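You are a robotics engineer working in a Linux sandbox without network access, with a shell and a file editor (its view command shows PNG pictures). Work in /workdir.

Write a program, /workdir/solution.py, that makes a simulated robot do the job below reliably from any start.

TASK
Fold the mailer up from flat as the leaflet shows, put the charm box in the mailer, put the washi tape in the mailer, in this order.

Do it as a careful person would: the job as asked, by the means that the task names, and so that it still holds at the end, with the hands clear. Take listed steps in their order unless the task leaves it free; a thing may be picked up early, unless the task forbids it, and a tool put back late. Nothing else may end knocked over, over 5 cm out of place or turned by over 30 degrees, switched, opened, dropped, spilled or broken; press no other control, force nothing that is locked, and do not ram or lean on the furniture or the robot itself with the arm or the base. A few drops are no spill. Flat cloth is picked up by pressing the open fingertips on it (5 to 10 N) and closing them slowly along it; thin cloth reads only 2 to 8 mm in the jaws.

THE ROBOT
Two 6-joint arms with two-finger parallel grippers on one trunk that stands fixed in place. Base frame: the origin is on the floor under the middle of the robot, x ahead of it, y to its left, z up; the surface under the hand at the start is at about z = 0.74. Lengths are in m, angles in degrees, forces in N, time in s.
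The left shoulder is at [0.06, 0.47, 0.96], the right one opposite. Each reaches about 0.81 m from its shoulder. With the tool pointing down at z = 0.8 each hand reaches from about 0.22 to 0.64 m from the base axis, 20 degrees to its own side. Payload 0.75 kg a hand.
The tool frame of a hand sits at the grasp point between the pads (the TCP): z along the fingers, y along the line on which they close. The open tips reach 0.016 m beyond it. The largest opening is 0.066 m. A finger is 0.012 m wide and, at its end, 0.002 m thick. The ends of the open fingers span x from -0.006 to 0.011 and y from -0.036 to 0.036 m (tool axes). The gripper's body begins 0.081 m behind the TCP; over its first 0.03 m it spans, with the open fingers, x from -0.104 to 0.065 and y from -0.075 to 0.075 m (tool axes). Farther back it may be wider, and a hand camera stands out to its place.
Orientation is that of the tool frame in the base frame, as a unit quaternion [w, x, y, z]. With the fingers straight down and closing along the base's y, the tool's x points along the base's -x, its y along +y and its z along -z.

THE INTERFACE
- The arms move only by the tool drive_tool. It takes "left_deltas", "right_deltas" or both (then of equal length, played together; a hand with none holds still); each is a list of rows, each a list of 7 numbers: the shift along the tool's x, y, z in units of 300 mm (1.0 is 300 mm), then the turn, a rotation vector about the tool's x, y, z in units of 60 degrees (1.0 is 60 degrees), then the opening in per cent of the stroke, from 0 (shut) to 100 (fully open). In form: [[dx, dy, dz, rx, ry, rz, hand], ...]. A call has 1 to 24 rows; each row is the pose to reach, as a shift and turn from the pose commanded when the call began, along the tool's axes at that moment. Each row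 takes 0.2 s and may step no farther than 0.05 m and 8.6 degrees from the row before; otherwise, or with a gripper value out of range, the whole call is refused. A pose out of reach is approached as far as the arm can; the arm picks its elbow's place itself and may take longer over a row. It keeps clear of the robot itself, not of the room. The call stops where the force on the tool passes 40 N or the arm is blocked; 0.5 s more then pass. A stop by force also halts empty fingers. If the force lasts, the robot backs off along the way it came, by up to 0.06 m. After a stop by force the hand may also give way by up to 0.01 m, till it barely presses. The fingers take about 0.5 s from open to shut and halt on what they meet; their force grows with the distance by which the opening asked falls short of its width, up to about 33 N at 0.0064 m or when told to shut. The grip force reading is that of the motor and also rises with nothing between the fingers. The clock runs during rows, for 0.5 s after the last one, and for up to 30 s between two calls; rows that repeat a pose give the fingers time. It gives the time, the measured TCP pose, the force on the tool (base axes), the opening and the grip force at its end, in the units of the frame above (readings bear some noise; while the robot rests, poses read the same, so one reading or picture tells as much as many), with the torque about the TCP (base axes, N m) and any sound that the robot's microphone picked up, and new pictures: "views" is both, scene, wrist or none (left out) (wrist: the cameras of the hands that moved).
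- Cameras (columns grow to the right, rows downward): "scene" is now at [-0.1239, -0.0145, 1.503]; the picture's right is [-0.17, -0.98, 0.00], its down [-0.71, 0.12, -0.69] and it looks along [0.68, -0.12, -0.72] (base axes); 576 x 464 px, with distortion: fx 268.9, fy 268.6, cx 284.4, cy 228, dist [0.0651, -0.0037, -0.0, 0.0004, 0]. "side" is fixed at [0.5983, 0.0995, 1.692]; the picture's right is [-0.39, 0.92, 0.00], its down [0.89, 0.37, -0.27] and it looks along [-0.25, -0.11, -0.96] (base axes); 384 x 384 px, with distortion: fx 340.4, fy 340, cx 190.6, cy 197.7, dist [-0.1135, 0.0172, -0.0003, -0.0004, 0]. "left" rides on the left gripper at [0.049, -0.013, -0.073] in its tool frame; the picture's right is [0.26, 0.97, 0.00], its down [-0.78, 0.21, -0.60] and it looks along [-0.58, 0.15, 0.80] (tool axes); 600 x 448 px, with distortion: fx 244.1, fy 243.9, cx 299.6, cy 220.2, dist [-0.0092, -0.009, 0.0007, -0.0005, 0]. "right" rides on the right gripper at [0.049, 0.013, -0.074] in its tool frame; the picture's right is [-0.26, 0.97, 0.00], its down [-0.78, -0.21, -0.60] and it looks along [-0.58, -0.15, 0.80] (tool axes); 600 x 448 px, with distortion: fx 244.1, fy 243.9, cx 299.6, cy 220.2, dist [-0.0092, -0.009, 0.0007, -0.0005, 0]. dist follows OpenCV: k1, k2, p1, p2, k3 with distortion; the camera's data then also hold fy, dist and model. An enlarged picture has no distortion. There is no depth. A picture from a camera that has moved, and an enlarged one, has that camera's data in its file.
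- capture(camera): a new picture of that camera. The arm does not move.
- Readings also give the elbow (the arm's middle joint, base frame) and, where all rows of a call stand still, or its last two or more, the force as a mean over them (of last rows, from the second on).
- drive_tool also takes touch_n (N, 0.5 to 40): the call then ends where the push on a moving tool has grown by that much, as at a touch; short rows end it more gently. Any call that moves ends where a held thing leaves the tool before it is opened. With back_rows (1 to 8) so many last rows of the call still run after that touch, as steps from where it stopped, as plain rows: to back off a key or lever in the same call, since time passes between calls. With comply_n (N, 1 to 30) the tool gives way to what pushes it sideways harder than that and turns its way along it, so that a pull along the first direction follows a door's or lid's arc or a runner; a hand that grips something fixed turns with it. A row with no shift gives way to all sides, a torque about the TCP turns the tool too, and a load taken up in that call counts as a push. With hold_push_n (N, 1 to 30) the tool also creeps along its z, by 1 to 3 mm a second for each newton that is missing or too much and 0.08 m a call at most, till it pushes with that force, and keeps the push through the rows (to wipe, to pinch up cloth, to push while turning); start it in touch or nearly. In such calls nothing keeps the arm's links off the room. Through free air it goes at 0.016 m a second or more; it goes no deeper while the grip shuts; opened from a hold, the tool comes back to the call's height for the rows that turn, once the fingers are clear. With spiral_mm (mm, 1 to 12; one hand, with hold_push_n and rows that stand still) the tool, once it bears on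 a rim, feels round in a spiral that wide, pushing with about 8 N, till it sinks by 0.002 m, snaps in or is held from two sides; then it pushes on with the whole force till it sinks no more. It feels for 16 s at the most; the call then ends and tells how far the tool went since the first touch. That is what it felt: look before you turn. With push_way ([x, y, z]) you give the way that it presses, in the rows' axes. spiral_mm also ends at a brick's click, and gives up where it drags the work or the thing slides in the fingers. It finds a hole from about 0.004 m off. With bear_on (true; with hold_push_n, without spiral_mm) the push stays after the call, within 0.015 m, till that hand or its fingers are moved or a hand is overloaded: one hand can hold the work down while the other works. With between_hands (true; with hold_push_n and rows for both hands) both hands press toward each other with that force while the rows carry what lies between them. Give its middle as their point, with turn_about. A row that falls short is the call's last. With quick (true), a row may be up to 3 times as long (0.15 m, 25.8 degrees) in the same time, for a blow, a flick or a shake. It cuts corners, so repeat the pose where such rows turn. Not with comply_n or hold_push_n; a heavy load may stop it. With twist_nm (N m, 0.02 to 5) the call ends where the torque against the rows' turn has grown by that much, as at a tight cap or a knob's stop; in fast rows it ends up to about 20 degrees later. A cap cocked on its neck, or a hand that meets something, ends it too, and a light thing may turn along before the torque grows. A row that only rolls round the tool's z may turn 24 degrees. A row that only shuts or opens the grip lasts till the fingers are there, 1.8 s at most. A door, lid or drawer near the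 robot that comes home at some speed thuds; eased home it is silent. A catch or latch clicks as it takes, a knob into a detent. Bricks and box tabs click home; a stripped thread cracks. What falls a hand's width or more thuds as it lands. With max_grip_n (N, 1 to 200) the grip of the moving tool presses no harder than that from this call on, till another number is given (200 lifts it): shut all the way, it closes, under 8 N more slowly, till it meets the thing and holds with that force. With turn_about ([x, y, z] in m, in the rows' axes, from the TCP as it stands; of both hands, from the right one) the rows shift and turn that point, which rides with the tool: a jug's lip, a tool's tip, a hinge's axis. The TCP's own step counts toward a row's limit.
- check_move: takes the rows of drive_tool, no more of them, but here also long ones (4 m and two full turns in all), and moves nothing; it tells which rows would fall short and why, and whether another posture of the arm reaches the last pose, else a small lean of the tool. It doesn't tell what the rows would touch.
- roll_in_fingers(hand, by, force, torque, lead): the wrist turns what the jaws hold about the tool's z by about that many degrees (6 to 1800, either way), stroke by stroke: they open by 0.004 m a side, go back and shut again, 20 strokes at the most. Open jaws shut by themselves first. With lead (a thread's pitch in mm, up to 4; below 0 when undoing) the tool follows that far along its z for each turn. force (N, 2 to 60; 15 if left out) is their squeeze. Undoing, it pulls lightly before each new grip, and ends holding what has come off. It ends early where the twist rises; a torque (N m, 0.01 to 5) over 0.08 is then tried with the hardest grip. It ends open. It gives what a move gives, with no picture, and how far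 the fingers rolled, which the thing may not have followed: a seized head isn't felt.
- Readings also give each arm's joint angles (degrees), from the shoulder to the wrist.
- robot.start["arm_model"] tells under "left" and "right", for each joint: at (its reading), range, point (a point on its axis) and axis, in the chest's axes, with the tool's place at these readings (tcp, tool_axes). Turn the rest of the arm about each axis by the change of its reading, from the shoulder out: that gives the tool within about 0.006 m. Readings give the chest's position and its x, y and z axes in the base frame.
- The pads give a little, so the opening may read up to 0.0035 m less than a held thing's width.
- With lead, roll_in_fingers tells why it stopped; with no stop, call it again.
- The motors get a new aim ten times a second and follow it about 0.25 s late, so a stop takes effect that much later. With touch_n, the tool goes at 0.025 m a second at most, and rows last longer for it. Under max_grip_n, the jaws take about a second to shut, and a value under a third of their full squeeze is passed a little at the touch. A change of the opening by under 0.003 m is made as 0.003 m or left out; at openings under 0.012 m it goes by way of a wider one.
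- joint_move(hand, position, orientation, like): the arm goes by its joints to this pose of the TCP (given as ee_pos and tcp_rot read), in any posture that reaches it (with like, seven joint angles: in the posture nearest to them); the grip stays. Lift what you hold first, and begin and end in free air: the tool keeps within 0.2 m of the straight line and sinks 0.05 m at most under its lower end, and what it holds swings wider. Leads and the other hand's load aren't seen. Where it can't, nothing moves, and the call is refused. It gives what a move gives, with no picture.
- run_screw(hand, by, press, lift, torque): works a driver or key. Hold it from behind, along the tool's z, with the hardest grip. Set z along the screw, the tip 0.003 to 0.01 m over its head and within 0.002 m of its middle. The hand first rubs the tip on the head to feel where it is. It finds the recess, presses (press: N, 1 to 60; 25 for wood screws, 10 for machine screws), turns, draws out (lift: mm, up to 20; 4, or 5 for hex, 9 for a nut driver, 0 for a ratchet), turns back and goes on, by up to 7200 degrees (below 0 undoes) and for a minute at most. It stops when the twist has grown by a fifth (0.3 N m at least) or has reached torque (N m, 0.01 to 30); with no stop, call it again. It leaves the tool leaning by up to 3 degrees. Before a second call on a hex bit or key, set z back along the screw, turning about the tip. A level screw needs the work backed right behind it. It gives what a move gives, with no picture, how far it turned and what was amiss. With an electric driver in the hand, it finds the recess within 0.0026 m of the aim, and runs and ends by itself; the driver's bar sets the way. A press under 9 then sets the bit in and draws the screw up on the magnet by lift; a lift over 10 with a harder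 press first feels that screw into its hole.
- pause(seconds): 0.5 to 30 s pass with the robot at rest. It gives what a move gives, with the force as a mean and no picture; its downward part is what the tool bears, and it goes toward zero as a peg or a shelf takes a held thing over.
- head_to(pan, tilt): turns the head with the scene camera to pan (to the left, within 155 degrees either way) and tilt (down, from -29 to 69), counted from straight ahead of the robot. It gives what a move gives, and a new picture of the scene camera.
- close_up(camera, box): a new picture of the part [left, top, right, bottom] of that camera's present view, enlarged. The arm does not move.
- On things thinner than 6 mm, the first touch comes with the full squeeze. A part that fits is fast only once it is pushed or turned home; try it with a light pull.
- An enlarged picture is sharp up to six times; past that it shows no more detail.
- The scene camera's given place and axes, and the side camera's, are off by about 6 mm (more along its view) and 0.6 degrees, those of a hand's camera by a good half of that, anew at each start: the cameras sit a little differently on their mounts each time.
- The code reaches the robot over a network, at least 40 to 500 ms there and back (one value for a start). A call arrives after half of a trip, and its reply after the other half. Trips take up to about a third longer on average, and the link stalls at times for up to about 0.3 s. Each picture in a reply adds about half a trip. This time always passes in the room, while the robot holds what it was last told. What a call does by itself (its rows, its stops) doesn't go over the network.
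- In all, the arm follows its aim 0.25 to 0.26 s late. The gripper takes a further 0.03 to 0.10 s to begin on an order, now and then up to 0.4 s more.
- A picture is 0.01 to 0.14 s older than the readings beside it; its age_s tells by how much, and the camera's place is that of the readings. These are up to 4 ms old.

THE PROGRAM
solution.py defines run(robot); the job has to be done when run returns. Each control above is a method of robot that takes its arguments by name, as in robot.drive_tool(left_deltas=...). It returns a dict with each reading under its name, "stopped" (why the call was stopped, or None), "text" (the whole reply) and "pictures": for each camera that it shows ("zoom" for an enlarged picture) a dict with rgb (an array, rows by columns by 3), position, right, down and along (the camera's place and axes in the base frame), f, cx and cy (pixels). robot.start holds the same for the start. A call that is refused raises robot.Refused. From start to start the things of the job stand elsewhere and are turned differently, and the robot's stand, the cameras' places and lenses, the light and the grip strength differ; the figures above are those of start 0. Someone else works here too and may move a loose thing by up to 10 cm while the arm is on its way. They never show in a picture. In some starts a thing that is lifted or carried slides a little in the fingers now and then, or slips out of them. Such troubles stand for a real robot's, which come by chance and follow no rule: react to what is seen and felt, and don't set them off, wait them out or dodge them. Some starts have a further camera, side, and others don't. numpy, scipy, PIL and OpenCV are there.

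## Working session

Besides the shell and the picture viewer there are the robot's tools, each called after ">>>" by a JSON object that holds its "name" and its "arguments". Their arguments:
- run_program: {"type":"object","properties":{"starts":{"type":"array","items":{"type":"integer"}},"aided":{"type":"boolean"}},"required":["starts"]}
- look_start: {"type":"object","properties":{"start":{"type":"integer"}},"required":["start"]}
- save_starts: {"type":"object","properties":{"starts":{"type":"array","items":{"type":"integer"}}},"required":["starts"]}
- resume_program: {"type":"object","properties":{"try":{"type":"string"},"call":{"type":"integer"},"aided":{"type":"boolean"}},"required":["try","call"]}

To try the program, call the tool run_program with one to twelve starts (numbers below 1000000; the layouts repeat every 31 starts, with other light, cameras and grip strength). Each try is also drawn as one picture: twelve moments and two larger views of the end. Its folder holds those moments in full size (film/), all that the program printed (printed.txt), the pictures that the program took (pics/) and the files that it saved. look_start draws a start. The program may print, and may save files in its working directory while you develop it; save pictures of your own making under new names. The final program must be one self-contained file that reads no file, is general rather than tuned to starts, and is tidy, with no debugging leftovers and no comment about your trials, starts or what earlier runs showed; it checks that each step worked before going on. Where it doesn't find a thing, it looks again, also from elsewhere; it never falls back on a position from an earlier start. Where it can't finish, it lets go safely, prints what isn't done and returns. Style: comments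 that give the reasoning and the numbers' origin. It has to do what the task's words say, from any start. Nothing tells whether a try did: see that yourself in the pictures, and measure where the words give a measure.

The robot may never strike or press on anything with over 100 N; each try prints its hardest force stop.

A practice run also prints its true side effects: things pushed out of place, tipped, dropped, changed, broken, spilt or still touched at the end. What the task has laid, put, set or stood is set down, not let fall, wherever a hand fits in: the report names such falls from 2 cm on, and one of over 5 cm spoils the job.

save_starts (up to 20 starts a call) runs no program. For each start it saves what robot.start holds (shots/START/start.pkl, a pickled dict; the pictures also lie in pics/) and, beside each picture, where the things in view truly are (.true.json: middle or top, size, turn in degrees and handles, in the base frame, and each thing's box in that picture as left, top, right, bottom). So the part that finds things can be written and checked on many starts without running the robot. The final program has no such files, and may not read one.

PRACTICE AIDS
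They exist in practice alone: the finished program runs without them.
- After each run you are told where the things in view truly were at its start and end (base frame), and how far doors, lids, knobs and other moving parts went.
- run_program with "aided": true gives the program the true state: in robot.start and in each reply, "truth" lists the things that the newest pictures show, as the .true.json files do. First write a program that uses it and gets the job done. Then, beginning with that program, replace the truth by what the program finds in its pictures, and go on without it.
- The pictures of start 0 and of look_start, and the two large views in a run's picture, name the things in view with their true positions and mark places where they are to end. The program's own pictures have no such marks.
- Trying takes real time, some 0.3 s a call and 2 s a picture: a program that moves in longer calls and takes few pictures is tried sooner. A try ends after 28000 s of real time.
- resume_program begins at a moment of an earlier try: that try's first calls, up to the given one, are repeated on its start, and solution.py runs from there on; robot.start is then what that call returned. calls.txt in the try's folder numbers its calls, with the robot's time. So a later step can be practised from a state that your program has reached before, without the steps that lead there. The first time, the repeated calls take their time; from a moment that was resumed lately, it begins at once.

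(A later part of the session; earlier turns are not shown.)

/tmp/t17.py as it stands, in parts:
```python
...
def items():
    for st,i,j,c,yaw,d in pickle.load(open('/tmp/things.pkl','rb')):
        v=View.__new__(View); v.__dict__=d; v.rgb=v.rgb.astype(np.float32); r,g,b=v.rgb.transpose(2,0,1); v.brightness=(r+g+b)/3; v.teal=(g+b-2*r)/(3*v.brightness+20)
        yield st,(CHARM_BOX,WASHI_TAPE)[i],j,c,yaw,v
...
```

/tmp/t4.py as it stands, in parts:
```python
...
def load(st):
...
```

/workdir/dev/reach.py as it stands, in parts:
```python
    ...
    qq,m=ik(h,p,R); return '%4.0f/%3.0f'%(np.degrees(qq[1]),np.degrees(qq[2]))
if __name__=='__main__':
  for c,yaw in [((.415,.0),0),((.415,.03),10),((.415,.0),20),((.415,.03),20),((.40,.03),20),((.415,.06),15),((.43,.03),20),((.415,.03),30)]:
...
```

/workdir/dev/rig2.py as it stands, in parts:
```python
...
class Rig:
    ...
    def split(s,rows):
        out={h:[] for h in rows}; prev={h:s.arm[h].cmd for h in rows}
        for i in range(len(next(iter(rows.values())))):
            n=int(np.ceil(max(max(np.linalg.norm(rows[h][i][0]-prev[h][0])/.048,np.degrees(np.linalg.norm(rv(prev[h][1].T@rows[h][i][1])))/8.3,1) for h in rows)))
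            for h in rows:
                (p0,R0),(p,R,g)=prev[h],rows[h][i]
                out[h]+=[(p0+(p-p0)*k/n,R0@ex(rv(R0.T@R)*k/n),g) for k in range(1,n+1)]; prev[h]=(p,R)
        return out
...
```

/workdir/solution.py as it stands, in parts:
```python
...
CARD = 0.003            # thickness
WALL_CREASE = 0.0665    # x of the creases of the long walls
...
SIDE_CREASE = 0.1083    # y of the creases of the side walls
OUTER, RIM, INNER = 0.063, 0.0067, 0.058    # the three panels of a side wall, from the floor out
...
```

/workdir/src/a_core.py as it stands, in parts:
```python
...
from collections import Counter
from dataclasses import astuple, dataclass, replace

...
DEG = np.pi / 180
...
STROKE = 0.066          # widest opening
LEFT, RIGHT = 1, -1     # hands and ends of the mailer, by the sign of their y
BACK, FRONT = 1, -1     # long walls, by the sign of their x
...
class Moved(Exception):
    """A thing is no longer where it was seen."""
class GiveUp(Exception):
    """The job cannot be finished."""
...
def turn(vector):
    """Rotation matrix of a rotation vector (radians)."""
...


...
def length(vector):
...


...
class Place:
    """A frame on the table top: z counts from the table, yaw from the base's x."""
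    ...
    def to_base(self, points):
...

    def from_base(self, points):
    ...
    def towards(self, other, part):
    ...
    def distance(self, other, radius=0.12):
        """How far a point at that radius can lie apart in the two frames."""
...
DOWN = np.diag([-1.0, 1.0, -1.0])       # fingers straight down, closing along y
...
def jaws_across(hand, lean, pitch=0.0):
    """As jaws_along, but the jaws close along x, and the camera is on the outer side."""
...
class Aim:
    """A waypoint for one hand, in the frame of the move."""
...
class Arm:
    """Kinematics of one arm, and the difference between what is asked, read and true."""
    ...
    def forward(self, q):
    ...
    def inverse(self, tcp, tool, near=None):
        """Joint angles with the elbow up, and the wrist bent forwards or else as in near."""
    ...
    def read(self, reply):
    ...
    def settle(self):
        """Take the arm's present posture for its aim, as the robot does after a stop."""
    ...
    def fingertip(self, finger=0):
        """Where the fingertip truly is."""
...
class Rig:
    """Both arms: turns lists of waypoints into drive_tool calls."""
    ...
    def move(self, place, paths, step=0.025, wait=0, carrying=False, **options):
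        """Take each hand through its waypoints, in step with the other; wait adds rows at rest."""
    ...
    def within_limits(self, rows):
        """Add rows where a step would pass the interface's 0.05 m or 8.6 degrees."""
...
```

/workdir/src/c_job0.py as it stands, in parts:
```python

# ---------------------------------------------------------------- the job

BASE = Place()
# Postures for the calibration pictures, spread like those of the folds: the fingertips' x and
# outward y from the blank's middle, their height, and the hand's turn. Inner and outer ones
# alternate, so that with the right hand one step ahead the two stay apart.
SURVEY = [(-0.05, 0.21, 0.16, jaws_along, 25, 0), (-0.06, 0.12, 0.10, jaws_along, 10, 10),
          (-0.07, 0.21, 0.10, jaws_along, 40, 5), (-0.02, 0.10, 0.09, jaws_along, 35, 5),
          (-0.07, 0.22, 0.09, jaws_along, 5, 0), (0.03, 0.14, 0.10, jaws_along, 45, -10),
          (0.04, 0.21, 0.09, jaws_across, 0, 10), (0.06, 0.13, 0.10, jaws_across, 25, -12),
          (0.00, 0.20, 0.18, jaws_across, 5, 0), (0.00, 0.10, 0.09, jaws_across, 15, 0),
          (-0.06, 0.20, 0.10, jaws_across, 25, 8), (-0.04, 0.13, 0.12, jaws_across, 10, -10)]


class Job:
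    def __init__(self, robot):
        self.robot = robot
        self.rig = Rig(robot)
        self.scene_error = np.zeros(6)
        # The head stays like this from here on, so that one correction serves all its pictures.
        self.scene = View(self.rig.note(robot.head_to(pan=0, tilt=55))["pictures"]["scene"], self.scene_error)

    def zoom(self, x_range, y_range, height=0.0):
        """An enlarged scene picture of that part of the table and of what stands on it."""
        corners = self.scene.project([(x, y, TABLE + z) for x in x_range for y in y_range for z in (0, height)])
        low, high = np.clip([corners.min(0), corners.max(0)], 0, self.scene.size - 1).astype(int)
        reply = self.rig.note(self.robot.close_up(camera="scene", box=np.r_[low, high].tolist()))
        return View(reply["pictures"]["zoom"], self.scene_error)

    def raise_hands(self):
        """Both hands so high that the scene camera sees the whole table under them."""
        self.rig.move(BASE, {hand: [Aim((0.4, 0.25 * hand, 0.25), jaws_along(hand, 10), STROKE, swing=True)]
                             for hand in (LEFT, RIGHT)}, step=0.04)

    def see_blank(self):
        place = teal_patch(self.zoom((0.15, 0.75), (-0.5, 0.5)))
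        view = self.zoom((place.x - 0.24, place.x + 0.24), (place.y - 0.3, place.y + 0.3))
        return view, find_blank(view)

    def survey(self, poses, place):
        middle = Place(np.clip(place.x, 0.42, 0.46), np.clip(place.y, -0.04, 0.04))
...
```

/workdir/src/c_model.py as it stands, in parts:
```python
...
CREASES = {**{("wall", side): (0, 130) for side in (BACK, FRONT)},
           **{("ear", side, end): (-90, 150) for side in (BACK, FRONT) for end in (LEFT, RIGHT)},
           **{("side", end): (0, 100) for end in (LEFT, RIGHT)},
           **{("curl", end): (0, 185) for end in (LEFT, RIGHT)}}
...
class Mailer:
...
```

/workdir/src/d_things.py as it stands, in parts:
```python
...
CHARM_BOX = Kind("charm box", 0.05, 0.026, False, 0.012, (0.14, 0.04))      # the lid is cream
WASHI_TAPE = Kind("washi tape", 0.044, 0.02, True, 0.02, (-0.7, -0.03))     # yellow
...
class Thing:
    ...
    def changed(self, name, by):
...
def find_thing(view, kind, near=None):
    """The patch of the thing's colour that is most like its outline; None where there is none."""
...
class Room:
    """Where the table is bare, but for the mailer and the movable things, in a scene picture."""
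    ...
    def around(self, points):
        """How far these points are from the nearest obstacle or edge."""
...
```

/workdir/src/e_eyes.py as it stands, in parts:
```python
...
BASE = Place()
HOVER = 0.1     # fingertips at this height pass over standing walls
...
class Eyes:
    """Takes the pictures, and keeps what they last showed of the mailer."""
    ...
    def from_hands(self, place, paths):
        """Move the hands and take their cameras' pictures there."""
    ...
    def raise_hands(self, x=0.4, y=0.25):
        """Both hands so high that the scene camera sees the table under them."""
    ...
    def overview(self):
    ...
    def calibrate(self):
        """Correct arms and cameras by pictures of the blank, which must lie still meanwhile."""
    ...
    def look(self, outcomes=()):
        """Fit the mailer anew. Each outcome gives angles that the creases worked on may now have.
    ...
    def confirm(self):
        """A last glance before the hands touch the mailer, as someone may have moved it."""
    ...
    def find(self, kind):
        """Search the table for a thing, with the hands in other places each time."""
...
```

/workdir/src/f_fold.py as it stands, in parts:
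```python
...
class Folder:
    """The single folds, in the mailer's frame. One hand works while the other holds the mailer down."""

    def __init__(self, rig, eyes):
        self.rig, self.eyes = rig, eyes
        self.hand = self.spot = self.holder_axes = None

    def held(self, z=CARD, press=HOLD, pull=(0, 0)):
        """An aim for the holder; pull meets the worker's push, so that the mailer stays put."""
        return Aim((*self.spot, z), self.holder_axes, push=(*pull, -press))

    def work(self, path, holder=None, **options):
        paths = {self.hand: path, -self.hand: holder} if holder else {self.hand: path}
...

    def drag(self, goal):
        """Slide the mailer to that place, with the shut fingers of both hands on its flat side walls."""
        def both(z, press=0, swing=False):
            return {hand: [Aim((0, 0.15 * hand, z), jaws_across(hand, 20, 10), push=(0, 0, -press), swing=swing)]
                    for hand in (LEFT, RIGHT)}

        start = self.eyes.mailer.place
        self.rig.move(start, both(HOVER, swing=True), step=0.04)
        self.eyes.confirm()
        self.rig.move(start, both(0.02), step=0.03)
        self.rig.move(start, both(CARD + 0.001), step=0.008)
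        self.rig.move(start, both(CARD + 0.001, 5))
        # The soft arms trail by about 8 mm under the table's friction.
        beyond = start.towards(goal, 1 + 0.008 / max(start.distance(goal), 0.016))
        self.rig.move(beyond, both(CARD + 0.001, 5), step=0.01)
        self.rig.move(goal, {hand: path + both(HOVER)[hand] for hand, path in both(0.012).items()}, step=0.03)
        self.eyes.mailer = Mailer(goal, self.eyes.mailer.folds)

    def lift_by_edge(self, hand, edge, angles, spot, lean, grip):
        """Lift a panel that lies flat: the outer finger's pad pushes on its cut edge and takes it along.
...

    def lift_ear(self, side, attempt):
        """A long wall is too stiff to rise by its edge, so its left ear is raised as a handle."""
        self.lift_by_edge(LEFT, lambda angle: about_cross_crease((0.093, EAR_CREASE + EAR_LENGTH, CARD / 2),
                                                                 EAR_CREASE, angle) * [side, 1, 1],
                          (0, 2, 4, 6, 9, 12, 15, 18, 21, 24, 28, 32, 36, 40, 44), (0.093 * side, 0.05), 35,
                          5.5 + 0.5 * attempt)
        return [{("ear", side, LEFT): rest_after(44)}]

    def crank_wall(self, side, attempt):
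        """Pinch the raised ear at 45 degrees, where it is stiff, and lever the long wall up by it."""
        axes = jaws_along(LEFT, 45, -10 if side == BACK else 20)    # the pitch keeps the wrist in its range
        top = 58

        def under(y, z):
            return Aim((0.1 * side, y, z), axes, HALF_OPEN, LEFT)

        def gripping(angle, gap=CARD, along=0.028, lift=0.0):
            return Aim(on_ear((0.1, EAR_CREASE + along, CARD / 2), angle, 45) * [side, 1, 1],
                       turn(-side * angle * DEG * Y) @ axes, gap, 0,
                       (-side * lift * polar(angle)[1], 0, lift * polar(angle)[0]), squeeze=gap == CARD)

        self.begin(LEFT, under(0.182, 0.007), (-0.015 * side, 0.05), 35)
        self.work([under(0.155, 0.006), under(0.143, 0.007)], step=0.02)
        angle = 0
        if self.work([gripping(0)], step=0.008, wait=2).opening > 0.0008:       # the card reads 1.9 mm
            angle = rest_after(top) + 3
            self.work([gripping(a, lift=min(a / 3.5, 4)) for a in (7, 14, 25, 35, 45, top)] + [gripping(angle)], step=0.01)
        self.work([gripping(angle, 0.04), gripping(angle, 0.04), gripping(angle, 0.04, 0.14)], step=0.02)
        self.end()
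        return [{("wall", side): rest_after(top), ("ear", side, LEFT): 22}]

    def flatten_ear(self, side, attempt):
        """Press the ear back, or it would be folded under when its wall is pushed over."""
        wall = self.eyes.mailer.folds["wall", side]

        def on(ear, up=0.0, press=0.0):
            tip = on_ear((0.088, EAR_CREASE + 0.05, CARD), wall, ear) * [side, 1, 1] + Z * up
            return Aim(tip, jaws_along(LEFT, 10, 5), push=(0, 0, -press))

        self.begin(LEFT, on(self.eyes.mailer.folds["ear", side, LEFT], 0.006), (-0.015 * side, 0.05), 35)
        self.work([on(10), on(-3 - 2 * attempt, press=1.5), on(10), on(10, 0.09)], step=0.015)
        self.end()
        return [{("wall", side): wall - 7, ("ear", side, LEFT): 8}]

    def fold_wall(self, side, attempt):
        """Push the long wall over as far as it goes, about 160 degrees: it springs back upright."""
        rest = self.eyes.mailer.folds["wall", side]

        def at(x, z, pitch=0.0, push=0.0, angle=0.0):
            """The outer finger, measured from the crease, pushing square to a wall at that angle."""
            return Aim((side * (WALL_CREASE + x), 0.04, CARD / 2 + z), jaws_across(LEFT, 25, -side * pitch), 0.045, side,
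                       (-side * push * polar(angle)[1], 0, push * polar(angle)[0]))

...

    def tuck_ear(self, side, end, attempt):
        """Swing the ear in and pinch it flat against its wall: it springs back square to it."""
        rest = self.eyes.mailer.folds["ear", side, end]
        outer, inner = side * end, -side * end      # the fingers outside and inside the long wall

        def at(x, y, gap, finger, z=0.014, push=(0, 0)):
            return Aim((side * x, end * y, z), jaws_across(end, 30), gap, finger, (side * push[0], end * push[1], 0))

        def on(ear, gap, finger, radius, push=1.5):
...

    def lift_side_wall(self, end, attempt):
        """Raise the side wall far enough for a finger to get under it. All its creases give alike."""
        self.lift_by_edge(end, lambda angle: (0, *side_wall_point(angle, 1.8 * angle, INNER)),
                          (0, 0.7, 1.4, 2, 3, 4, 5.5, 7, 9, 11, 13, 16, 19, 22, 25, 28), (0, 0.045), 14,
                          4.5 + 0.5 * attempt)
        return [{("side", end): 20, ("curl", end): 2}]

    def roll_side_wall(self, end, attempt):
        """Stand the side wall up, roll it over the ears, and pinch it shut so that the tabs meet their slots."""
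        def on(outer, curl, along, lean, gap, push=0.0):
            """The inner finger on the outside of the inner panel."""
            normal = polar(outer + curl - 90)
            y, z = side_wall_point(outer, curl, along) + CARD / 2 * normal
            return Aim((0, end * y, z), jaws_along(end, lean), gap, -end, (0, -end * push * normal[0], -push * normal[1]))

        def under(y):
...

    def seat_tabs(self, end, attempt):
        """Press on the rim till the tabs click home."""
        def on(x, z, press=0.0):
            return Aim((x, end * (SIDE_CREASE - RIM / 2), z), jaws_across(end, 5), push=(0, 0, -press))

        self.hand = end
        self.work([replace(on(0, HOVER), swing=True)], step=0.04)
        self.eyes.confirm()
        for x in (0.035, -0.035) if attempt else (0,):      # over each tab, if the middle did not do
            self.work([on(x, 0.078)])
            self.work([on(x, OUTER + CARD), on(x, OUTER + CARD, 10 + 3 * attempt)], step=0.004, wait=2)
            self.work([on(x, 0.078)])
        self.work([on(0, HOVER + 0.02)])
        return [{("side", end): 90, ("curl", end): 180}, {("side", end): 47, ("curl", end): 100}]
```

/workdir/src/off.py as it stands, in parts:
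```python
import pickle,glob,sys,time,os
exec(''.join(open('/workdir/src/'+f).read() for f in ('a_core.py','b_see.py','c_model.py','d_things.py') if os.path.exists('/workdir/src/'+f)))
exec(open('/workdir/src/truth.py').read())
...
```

```bash
cd /workdir; export OMP_NUM_THREADS=1; python3 - <<'E'
s=open('src/f_fold.py').read()
a=s.index("    def drag(self, goal):"); b=s.index("        start = self.eyes.mailer.place")
s=s[:a]+'''    def drag(self, goal, attempt):
        """Slide the mailer to that place with both shut hands, on side walls that still lie or else on the floor."""
        def both(z, press=0, swing=False):
            spots = {hand: (0.15, 20) if self.eyes.mailer.folds["side", hand] < 30 else (0.07, 10) for hand in (LEFT, RIGHT)}
            return {hand: [Aim((0, y * hand, z), jaws_across(hand, lean, 10), push=(0, 0, -press), swing=swing)]
                    for hand, (y, lean) in spots.items()}

'''+s[b:]
s=s.replace("both(CARD + 0.001, 5))","both(CARD + 0.001, 5 + attempt))").replace("both(CARD + 0.001, 5), step","both(CARD + 0.001, 5 + attempt), step")
s=s.replace("        self.eyes.mailer = Mailer(goal, self.eyes.mailer.folds)\n","        self.eyes.mailer = Mailer(goal, self.eyes.mailer.folds)\n        return []\n")
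s=s.replace('''    """The single folds, in the mailer's frame. One hand works while the other holds the mailer down."""''','''    """The single folds, in the mailer's frame. One hand works while the other holds the mailer down.

    Each takes the number of attempts made at it before, and returns the outcomes to look for.
    """''')
open('src/f_fold.py','w').write(s)

open('src/g_pack.py','w').write('''

# ---------------------------------------------------------------- carrying

GRIP = 12               # ample for things of some grams, and gentle on card
GRIP_HEIGHT = 0.006     # of the fingertips over what the thing stands on
OVER_WALLS = 0.088      # a lift that clears the walls by 2 cm, should the thing slide in the fingers


def gripping_axes(yaw, tilt):
    """The jaws close along the y of that yaw. A tilt about this line keeps the pads flat on the thing."""
    return turn(yaw * DEG * Z) @ turn(tilt * DEG * Y) @ DOWN


def beyond_walls(mailer, points):
    """How far points lie outside the walls of the folded mailer; below zero inside."""
    return (np.abs(mailer.place.from_base(points)[..., :2]) - [WALL_CREASE, SIDE_CREASE - RIM / 2]).max(-1)


class Carrier:
    """Picks a thing up and sets it down."""

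    def __init__(self, rig, eyes):
        self.rig, self.eyes = rig, eyes

    def elbow_room(self, room, place, yaw):
        """A cost for how near the open fingers, and less so the gripper's body, come to other things."""
        frame = Place(place.x, place.y, yaw)
        fingers = frame.to_base([(0, y, 0) for y in (-0.06, -0.045, -0.035, 0.035, 0.045, 0.06)])
        clearance = room.around(fingers)
        if self.eyes.mailer.folds["wall", BACK] > 45:
            clearance = np.minimum(clearance, np.abs(beyond_walls(self.eyes.mailer, fingers)))
        body = room.around(frame.to_base([(0.104, 0, 0), (-0.09, 0, 0), (0, 0.08, 0), (0, -0.08, 0)]))
        return 3000 * max(0, 0.025 - clearance.min()) + 3 * np.sum(body < 0.01)

    def choose_grip(self, arm, thing, goal, room, keep_yaw):
        """The yaw of the jaws at the thing and at the goal, and their tilt."""
        def strain(place, yaw, tilt):
            leeway = min(arm.leeway(place.to_base(Z * z), gripping_axes(yaw, tilt)) for z in (GRIP_HEIGHT, HOVER))
            return 4 * max(0, 6 - leeway) + 0.03 * abs((yaw + 45 * arm.hand + 180) % 360 - 180)

        spacing = 180 if thing.on_edge else 30 if thing.kind.is_round else 90
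        options = []
        for yaw in thing.place.yaw + np.arange(0, 360, spacing):
            cramped = self.elbow_room(room, thing.place, yaw)
            for goal_yaw in (yaw,) if keep_yaw else (goal.yaw, goal.yaw + 180):
                cost = cramped + keep_yaw * self.elbow_room(room, goal, yaw)
                options += [(cost + strain(thing.place, yaw, tilt) + strain(goal, goal_yaw, tilt) + 0.5 * abs(tilt),
                             yaw, goal_yaw, tilt) for tilt in range(-30, 31, 5)]
        return min(options)[1:]

    def carry(self, thing, goal, room, lift, level=0.0):
        """Take the thing, lifted by so much, to the goal, and set it down on that level.

        Into the mailer the jaws close along the goal's y; on the table the thing is not turned.
        """
        hand = LEFT if thing.place.y + goal.y > 0 else RIGHT
        arm = self.rig.arms[hand]
        yaw, goal_yaw, tilt = self.choose_grip(arm, thing, goal, room, keep_yaw=not level)

        def go(place, yaw, heights, gap, squeeze=False, swing=False, **options):
            self.rig.move(BASE, {hand: [Aim((place.x, place.y, z), gripping_axes(yaw, tilt), gap, squeeze=squeeze, swing=swing)
                                        for z in heights]}, **options)

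        # The hand's own camera has the last word, as the thing may have been moved meanwhile.
        above = Aim((thing.place.x, thing.place.y, HOVER - 0.015), gripping_axes(yaw, tilt), STROKE, swing=True)
        self.rig.move(BASE, {hand: [replace(above, tip=(*above.tip[:2], HOVER + 0.03))]}, step=0.04)
        seen = find_thing(self.eyes.from_hands(BASE, {hand: [above]})[0], thing.kind, thing.place)
        if not seen or seen.on_edge != thing.on_edge or seen.place.distance(thing.place, 0) > 0.025:
            raise Moved(f"the {thing.kind.name} is not under the hand")
        if thing.on_edge or not thing.kind.is_round:
            yaw += (seen.place.yaw - yaw + 45) % 90 - 45
        width, at = thing.grip_width, seen.place
        low = GRIP_HEIGHT + CARD * (level and beyond_walls(self.eyes.mailer, at.to_base(Z)) < 0)
        go(at, yaw, (thing.height + 0.02, low), min(STROKE, width + 0.03), step=0.015)
        go(at, yaw, (low,), width, squeeze=True, wait=5, max_grip_n=GRIP)
        if abs(arm.opening - width) > 0.007:
            raise Moved(f"the fingers have missed the {thing.kind.name}")
        try:
            go(at, yaw, (low + 0.01, low + lift), width, squeeze=True, carrying=True, step=0.02)
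            if level:
                self.eyes.confirm()
            go(goal, goal_yaw, (low + lift,), width, squeeze=True, swing=bool(level), carrying=True)
            go(goal, goal_yaw, (level + GRIP_HEIGHT + 0.01, level + GRIP_HEIGHT - 0.001), width, squeeze=True,
               carrying=True, step=0.012, wait=2)
            if abs(arm.opening - width) > 0.007:
                raise Moved(f"the {thing.kind.name} has slipped out")
        except (Blocked, Moved):
            if arm.opening > width - 0.007:     # still held: back to where it stood, rather than let it fall
                here = Place(*arm.fingertip()[:2])
                go(here, goal_yaw if here.distance(goal, 0) < here.distance(at, 0) else yaw, (low + lift,), width, squeeze=True)
                go(at, yaw, (low + lift,), width, squeeze=True, swing=True)
                go(at, yaw, (low,), width, squeeze=True, step=0.012, wait=2)
            raise
        go(goal, goal_yaw, (level + GRIP_HEIGHT,), width + 0.011, wait=3, max_grip_n=200)
        go(goal, goal_yaw, (thing.height + 0.01, HOVER + 0.02), width + 0.011, step=0.02)
''')

open('src/h_job.py','w').write('''

# ---------------------------------------------------------------- the job

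# The arms reach round the back wall only with the mailer near them, and round everything else
# only with it a little farther off. Found by tracing the joints through the folds.
STATIONS = {BACK: Place(0.40, 0.01, 5), FRONT: Place(0.457, 0, -6)}
# x and y ranges, in the mailer's frame, of the blank and of where a hand comes as low as the things.
BLANK_AREA = [((-0.13, 0.13), (-0.168, 0.168)), ((-0.068, 0.068), (-0.243, 0.243))]
HAND_AREA = {BACK: [((0.06, 0.16), (0.1, 0.31))], FRONT: [((-0.18, -0.07), (0.1, 0.31)), ((-0.02, 0.02), (-0.3, 0.3))]}
# Where the things go in the mailer; the jaws close along these y, which keeps the fingers off
# the walls and off the first thing.
SPOTS = {CHARM_BOX: Place(0, 0.028, 0), WASHI_TAPE: Place(0, -0.045, 90)}
ATTEMPTS = 5


def points_in(areas, place):
    return place.to_base([(x, y, 0) for xs, ys in areas for x in np.linspace(*xs, 14) for y in np.linspace(*ys, 40)])


class Job:
    def __init__(self, robot):
        self.rig = Rig(robot)
        self.eyes = Eyes(self.rig)
        self.folder = Folder(self.rig, self.eyes)
        self.carrier = Carrier(self.rig, self.eyes)
        self.stations = STATIONS
        self.attempts = Counter()
        self.clicks = Counter()

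    def count(self, *what):
        """The number of earlier attempts at this; gives up after too many."""
        self.attempts[what] += 1
        if self.attempts[what] > ATTEMPTS:
            raise GiveUp(f"{what[0]} failed {ATTEMPTS} times")
        return self.attempts[what] - 1

    def withdraw(self):
        """Let go, and lift both hands straight up."""
        paths = {}
        for hand, arm in self.rig.arms.items():
            arm.settle()
            x, y, z = BASE.from_base(arm.fingertip())
            gap = min(STROKE, arm.opening + 0.012) if arm.opening > 0.001 else 0.0
            arm.gap = max(arm.opening, 0)
            paths[hand] = [Aim((x, y, height), arm.forward(arm.q)[1], gap) for height in (z, z, max(z, HOVER + 0.03))]
        with suppress(Blocked):
            self.rig.move(BASE, paths, step=0.02, max_grip_n=200)

    def work_area(self, stations):
        """Points of the table that the blank sweeps or a hand comes near."""
        stops = [self.eyes.mailer.place, stations[BACK], stations[FRONT]]
        return np.vstack([points_in(BLANK_AREA, a.towards(b, part)) for a, b in zip(stops, stops[1:])
                          for part in np.linspace(0, 1, 5)]
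                         + [points_in(HAND_AREA[side], stations[side]) for side in stations])

    def make_room(self):
        """Keep the work clear of what must stay, and set the things to pack aside where they are in its way."""
        things = {kind: self.eyes.find(kind) for kind in SPOTS}
        room = Room(self.eyes.overview(), things.values())

        def shifted(by):
            return {side: place.changed("y", by) for side, place in STATIONS.items()}

        def clearance(by):      # beside the mailer; in front it may overhang the table's edge
            points = np.vstack([points_in(BLANK_AREA + HAND_AREA[side], place) for side, place in shifted(by).items()])
            return min(room.around(points[points[:, 0] > 0.38]).min(), 0.012)

        self.stations = shifted(max((0, 0.01, -0.01, 0.02, -0.02), key=clearance))
        area = cKDTree(self.work_area(self.stations)[:, :2])
        for kind, thing in things.items():
            reach = kind.width * (0.5 if kind.is_round else 0.71) + 0.012
            while area.query([thing.place.x, thing.place.y])[0] < reach:
                self.count("setting aside the " + kind.name)
                room = Room(self.eyes.overview(), [thing])
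                spots, here = np.c_[room.x.ravel(), room.y.ravel()], np.array([thing.place.x, thing.place.y])
                spots = spots[(area.query(spots)[0] > reach + 0.012) & (room.around(spots) > 0.07) & (spots[:, 0] < 0.58)]
                if not len(spots):
                    raise GiveUp(f"there is no room to set the {kind.name} aside")
                spot = spots[np.argmin(np.linalg.norm(spots - here, axis=1))]
                lift = 0.012 if room.around(np.linspace(here, spot, 20)).min() > 0.04 else 0.05
                try:
                    self.carrier.carry(thing, Place(*spot), room, lift)
                except (Blocked, Moved) as trouble:
                    print(trouble)
                    self.withdraw()
                thing = self.eyes.find(kind)

    def next_for_wall(self, side):
        folds, folder = self.eyes.mailer.folds, self.folder
        wall, ear = folds["wall", side], folds["ear", side, LEFT]
        # Under 86 degrees a long wall gets in the way of the side walls.
        if wall > 87 or wall > 83 and self.attempts["fold_wall", side] > 1:
            return None
        if wall < 12:
            return folder.lift_ear if ear < 12 else folder.crank_wall, side
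        return folder.flatten_ear if ear > 13 and wall < 65 else folder.fold_wall, side

    def next_for_ears(self, end):
        for side in (BACK, FRONT):
            if self.eyes.mailer.folds["ear", side, end] < 80:
                return self.folder.tuck_ear, side, end
        return None

    def next_for_side_wall(self, end):
        folds, folder = self.eyes.mailer.folds, self.folder
        if folds["side", end] < 12:
            return self.next_for_ears(end) or (folder.lift_side_wall, end)
        if folds["side", end] < 78 or folds["curl", end] < 150:
            self.clicks[end] = 0
            return folder.roll_side_wall, end
        return (folder.seat_tabs, end) if self.clicks[end] < 2 else None

    def fold_until_done(self, choose, which, station):
        """Make the fold that the pictures call for, and look again, till there is none."""
        while step := choose(which):
            fold, *arguments = step
            mailer = self.eyes.mailer
            off = mailer.place.distance(station)
            if off > 0.018 + 0.006 * self.attempts["drag", choose, which] and min(
                    mailer.folds["side", end] for end in (LEFT, RIGHT)) < 30:
                fold, arguments, attempt = self.folder.drag, [station], self.count("drag", choose, which)
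            else:
                attempt = self.count(fold.__name__, *arguments)
            self.rig.heard = ""
            try:
                outcomes = fold(*arguments, attempt)
            except (Blocked, Moved) as trouble:
                print(f"{fold.__name__}: {trouble}")
                self.withdraw()
                outcomes = [mailer.folds] if isinstance(trouble, Blocked) else []
            self.clicks[which] += self.rig.heard.count("click")
            self.eyes.look(outcomes)

    def fold(self):
        self.eyes.calibrate()
        self.make_room()
        self.eyes.look()
        for side in (BACK, FRONT):
            self.fold_until_done(self.next_for_wall, side, self.stations[side])
        for choose in (self.next_for_ears, self.next_for_side_wall):
            for end in (LEFT, RIGHT):
                self.fold_until_done(choose, end, self.stations[FRONT])

    def pack(self, kind):
        set_down = False
        while True:
            thing, mailer = self.eyes.find(kind), self.eyes.mailer
            if set_down and beyond_walls(mailer, thing.place.to_base(Z)) < -0.015:
                return
            self.count("packing the " + kind.name)
            goal = Place(*mailer.place.to_base((SPOTS[kind].x, SPOTS[kind].y, 0))[:2], mailer.place.yaw + SPOTS[kind].yaw)
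            try:
                self.carrier.carry(thing, goal, Room(self.eyes.overview(), [thing]), OVER_WALLS, CARD)
                set_down = True
            except (Blocked, Moved) as trouble:
                print(trouble)
                self.withdraw()
                self.eyes.look()


def run(robot):
    job = Job(robot)
    steps = [("fold the mailer", job.fold)] + [(f"put the {kind.name} in", partial(job.pack, kind)) for kind in SPOTS]
    for number, (_, step) in enumerate(steps):
        try:
            step()
        except (GiveUp, Blocked, robot.Refused) as trouble:
            print(f"Stopped: {trouble}. Not done: {', '.join(name for name, _ in steps[number:])}.")
            with suppress(Blocked, robot.Refused):
                job.withdraw()
                job.eyes.raise_hands()
            return
    print("The mailer is folded, and the charm box and the washi tape are in it.")
''')
s=open('src/a_core.py').read()
s=s.replace("from dataclasses import astuple, dataclass, replace","from contextlib import suppress\nfrom dataclasses import astuple, dataclass, replace\nfrom functools import partial")
open('src/a_core.py','w').write(s)
E
cat > src/dry.py <<'E'
import pickle,sys,types
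exec(''.join(open('/workdir/src/'+f).read() for f in 'a_core.py b_see.py c_model.py d_things.py e_eyes.py f_fold.py g_pack.py h_job.py'.split()))
start=pickle.load(open('/workdir/shots/2/start.pkl','rb'))
class DRig(Rig):
    def __init__(s): s.arms={h:Arm(h,start) for h in (1,-1)}; s.heard=''; s.n=0
    def play(s,rows,carrying,options):
        rows=s.within_limits(rows); s.n+=len(next(iter(rows.values())))
        for h,p in rows.items(): a=s.arms[h]; a.command=p[-1][:2]; a.opening=.002; a.grip_force=min(9,.7*length(a.push))
old=Arm.command_for; Q=[]
def cf(s,q,push,tip):
    r=old(s,q,push,tip); Q.append((s.hand,s.inverse(*r,q),q)); return r
Arm.command_for=cf
def trial(name,args,place,folds={}):
    g=DRig(); e=types.SimpleNamespace(mailer=Mailer(place,{**dict.fromkeys(CREASES,0.),**folds}),confirm=lambda:None)
    g.move(place,{h:[Aim((0,.2*h,.14),jaws_across(h,20,10),swing=True)] for h in (1,-1)}); Q.clear(); g.n=0
    getattr(Folder(g,e),name)(*args,0)
    g.move(place,{h:[Aim((0,.2*h,.14),jaws_across(h,20,10),swing=True)] for h in (1,-1)},step=.04)
    q=np.array([x[2] for x in Q])/DEG
    return q[:,1].max(),q[:,2].min(),q[:,4].min(),q[:,4].max(),np.abs(q[:,[3,5]]).max(),g.n
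def steps(side):
    w={('wall',side):25,('ear',side,1):22}
    S=[('lift_ear',(side,),{}),('crank_wall',(side,),{}),('flatten_ear',(side,),w),('fold_wall',(side,),w)]
    if side<0: S+=[('tuck_ear',(s,e),{}) for e in (1,-1) for s in (1,-1)]+[(n,(e,),{}) for e in (1,-1) for n in('lift_side_wall','roll_side_wall','seat_tabs')]
    return S
if __name__=='__main__':
  for side in (1,-1):
    S=steps(side); p=STATIONS[side]
    for n,a,f in S: print(n,a,np.round(trial(n,a,p,f)))
    for k,d in (('x',-.015),('x',.015),('y',-.03),('y',.03),('yaw',-5),('yaw',5)):
        R=np.array([trial(n,a,p.changed(k,d),f) for n,a,f in S]); print('  ',k,d,'q1max %.0f %s'%(R[:,0].max(),S[R[:,0].argmax()][:2]),'q4min %.0f %s'%(R[:,2].min(),S[R[:,2].argmin()][:2]))
E
python3 src/dry.py
```

```text
lift_ear (1,) [55. 67. 36. 53. 78. 83.]
crank_wall (1,) [ 48.  84.  27.  63. 159.  90.]
flatten_ear (1,) [42. 87. 27. 54. 78. 63.]
fold_wall (1,) [64. 40. 27. 78. 78. 86.]
   x -0.015 q1max 60 ('fold_wall', (1,)) q4min 25 ('fold_wall', (1,))
   x 0.015 q1max 69 ('fold_wall', (1,)) q4min 27 ('crank_wall', (1,))
   y -0.03 q1max 71 ('fold_wall', (1,)) q4min 24 ('crank_wall', (1,))
   y 0.03 q1max 59 ('fold_wall', (1,)) q4min 27 ('crank_wall', (1,))
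   yaw -5 q1max 71 ('fold_wall', (1,)) q4min 22 ('crank_wall', (1,))
   yaw 5 q1max 59 ('fold_wall', (1,)) q4min 25 ('crank_wall', (1,))
lift_ear (-1,) [38. 95. 15. 49. 83. 83.]
crank_wall (-1,) [ 47.  84.  27.  71. 132.  94.]
flatten_ear (-1,) [47. 85. 27. 49. 83. 63.]
fold_wall (-1,) [51. 66. 16. 51. 83. 86.]
tuck_ear (1, 1) [ 60.  50.  40.  70.  94. 103.]
tuck_ear (-1, 1) [ 50.  66.  34.  63. 105. 103.]
tuck_ear (1, -1) [ 52.  61.  34.  66.  90. 106.]
tuck_ear (-1, -1) [ 52.  61.  23.  66. 101. 106.]
lift_side_wall (1,) [50. 67. 40. 60. 83. 88.]
roll_side_wall (1,) [ 53.  56.  40.  79.  83. 100.]
seat_tabs (1,) [46. 61. 40. 74. 83. 24.]
lift_side_wall (-1,) [52. 62. 33. 64. 83. 88.]
roll_side_wall (-1,) [52. 62. 35. 76. 83. 99.]
seat_tabs (-1,) [42. 69. 40. 70. 83. 26.]
   x -0.015 q1max 57 ('tuck_ear', (1, 1)) q4min 14 ('lift_ear', (-1,))
   x 0.015 q1max 64 ('tuck_ear', (1, 1)) q4min 17 ('lift_ear', (-1,))
   y -0.03 q1max 64 ('tuck_ear', (1, 1)) q4min 16 ('lift_ear', (-1,))
   y 0.03 q1max 57 ('tuck_ear', (1, 1)) q4min 15 ('lift_ear', (-1,))
   yaw -5 q1max 67 ('tuck_ear', (1, 1)) q4min 11 ('lift_ear', (-1,))
   yaw 5 q1max 56 ('tuck_ear', (1, 1)) q4min 14 ('fold_wall', (-1,))
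```

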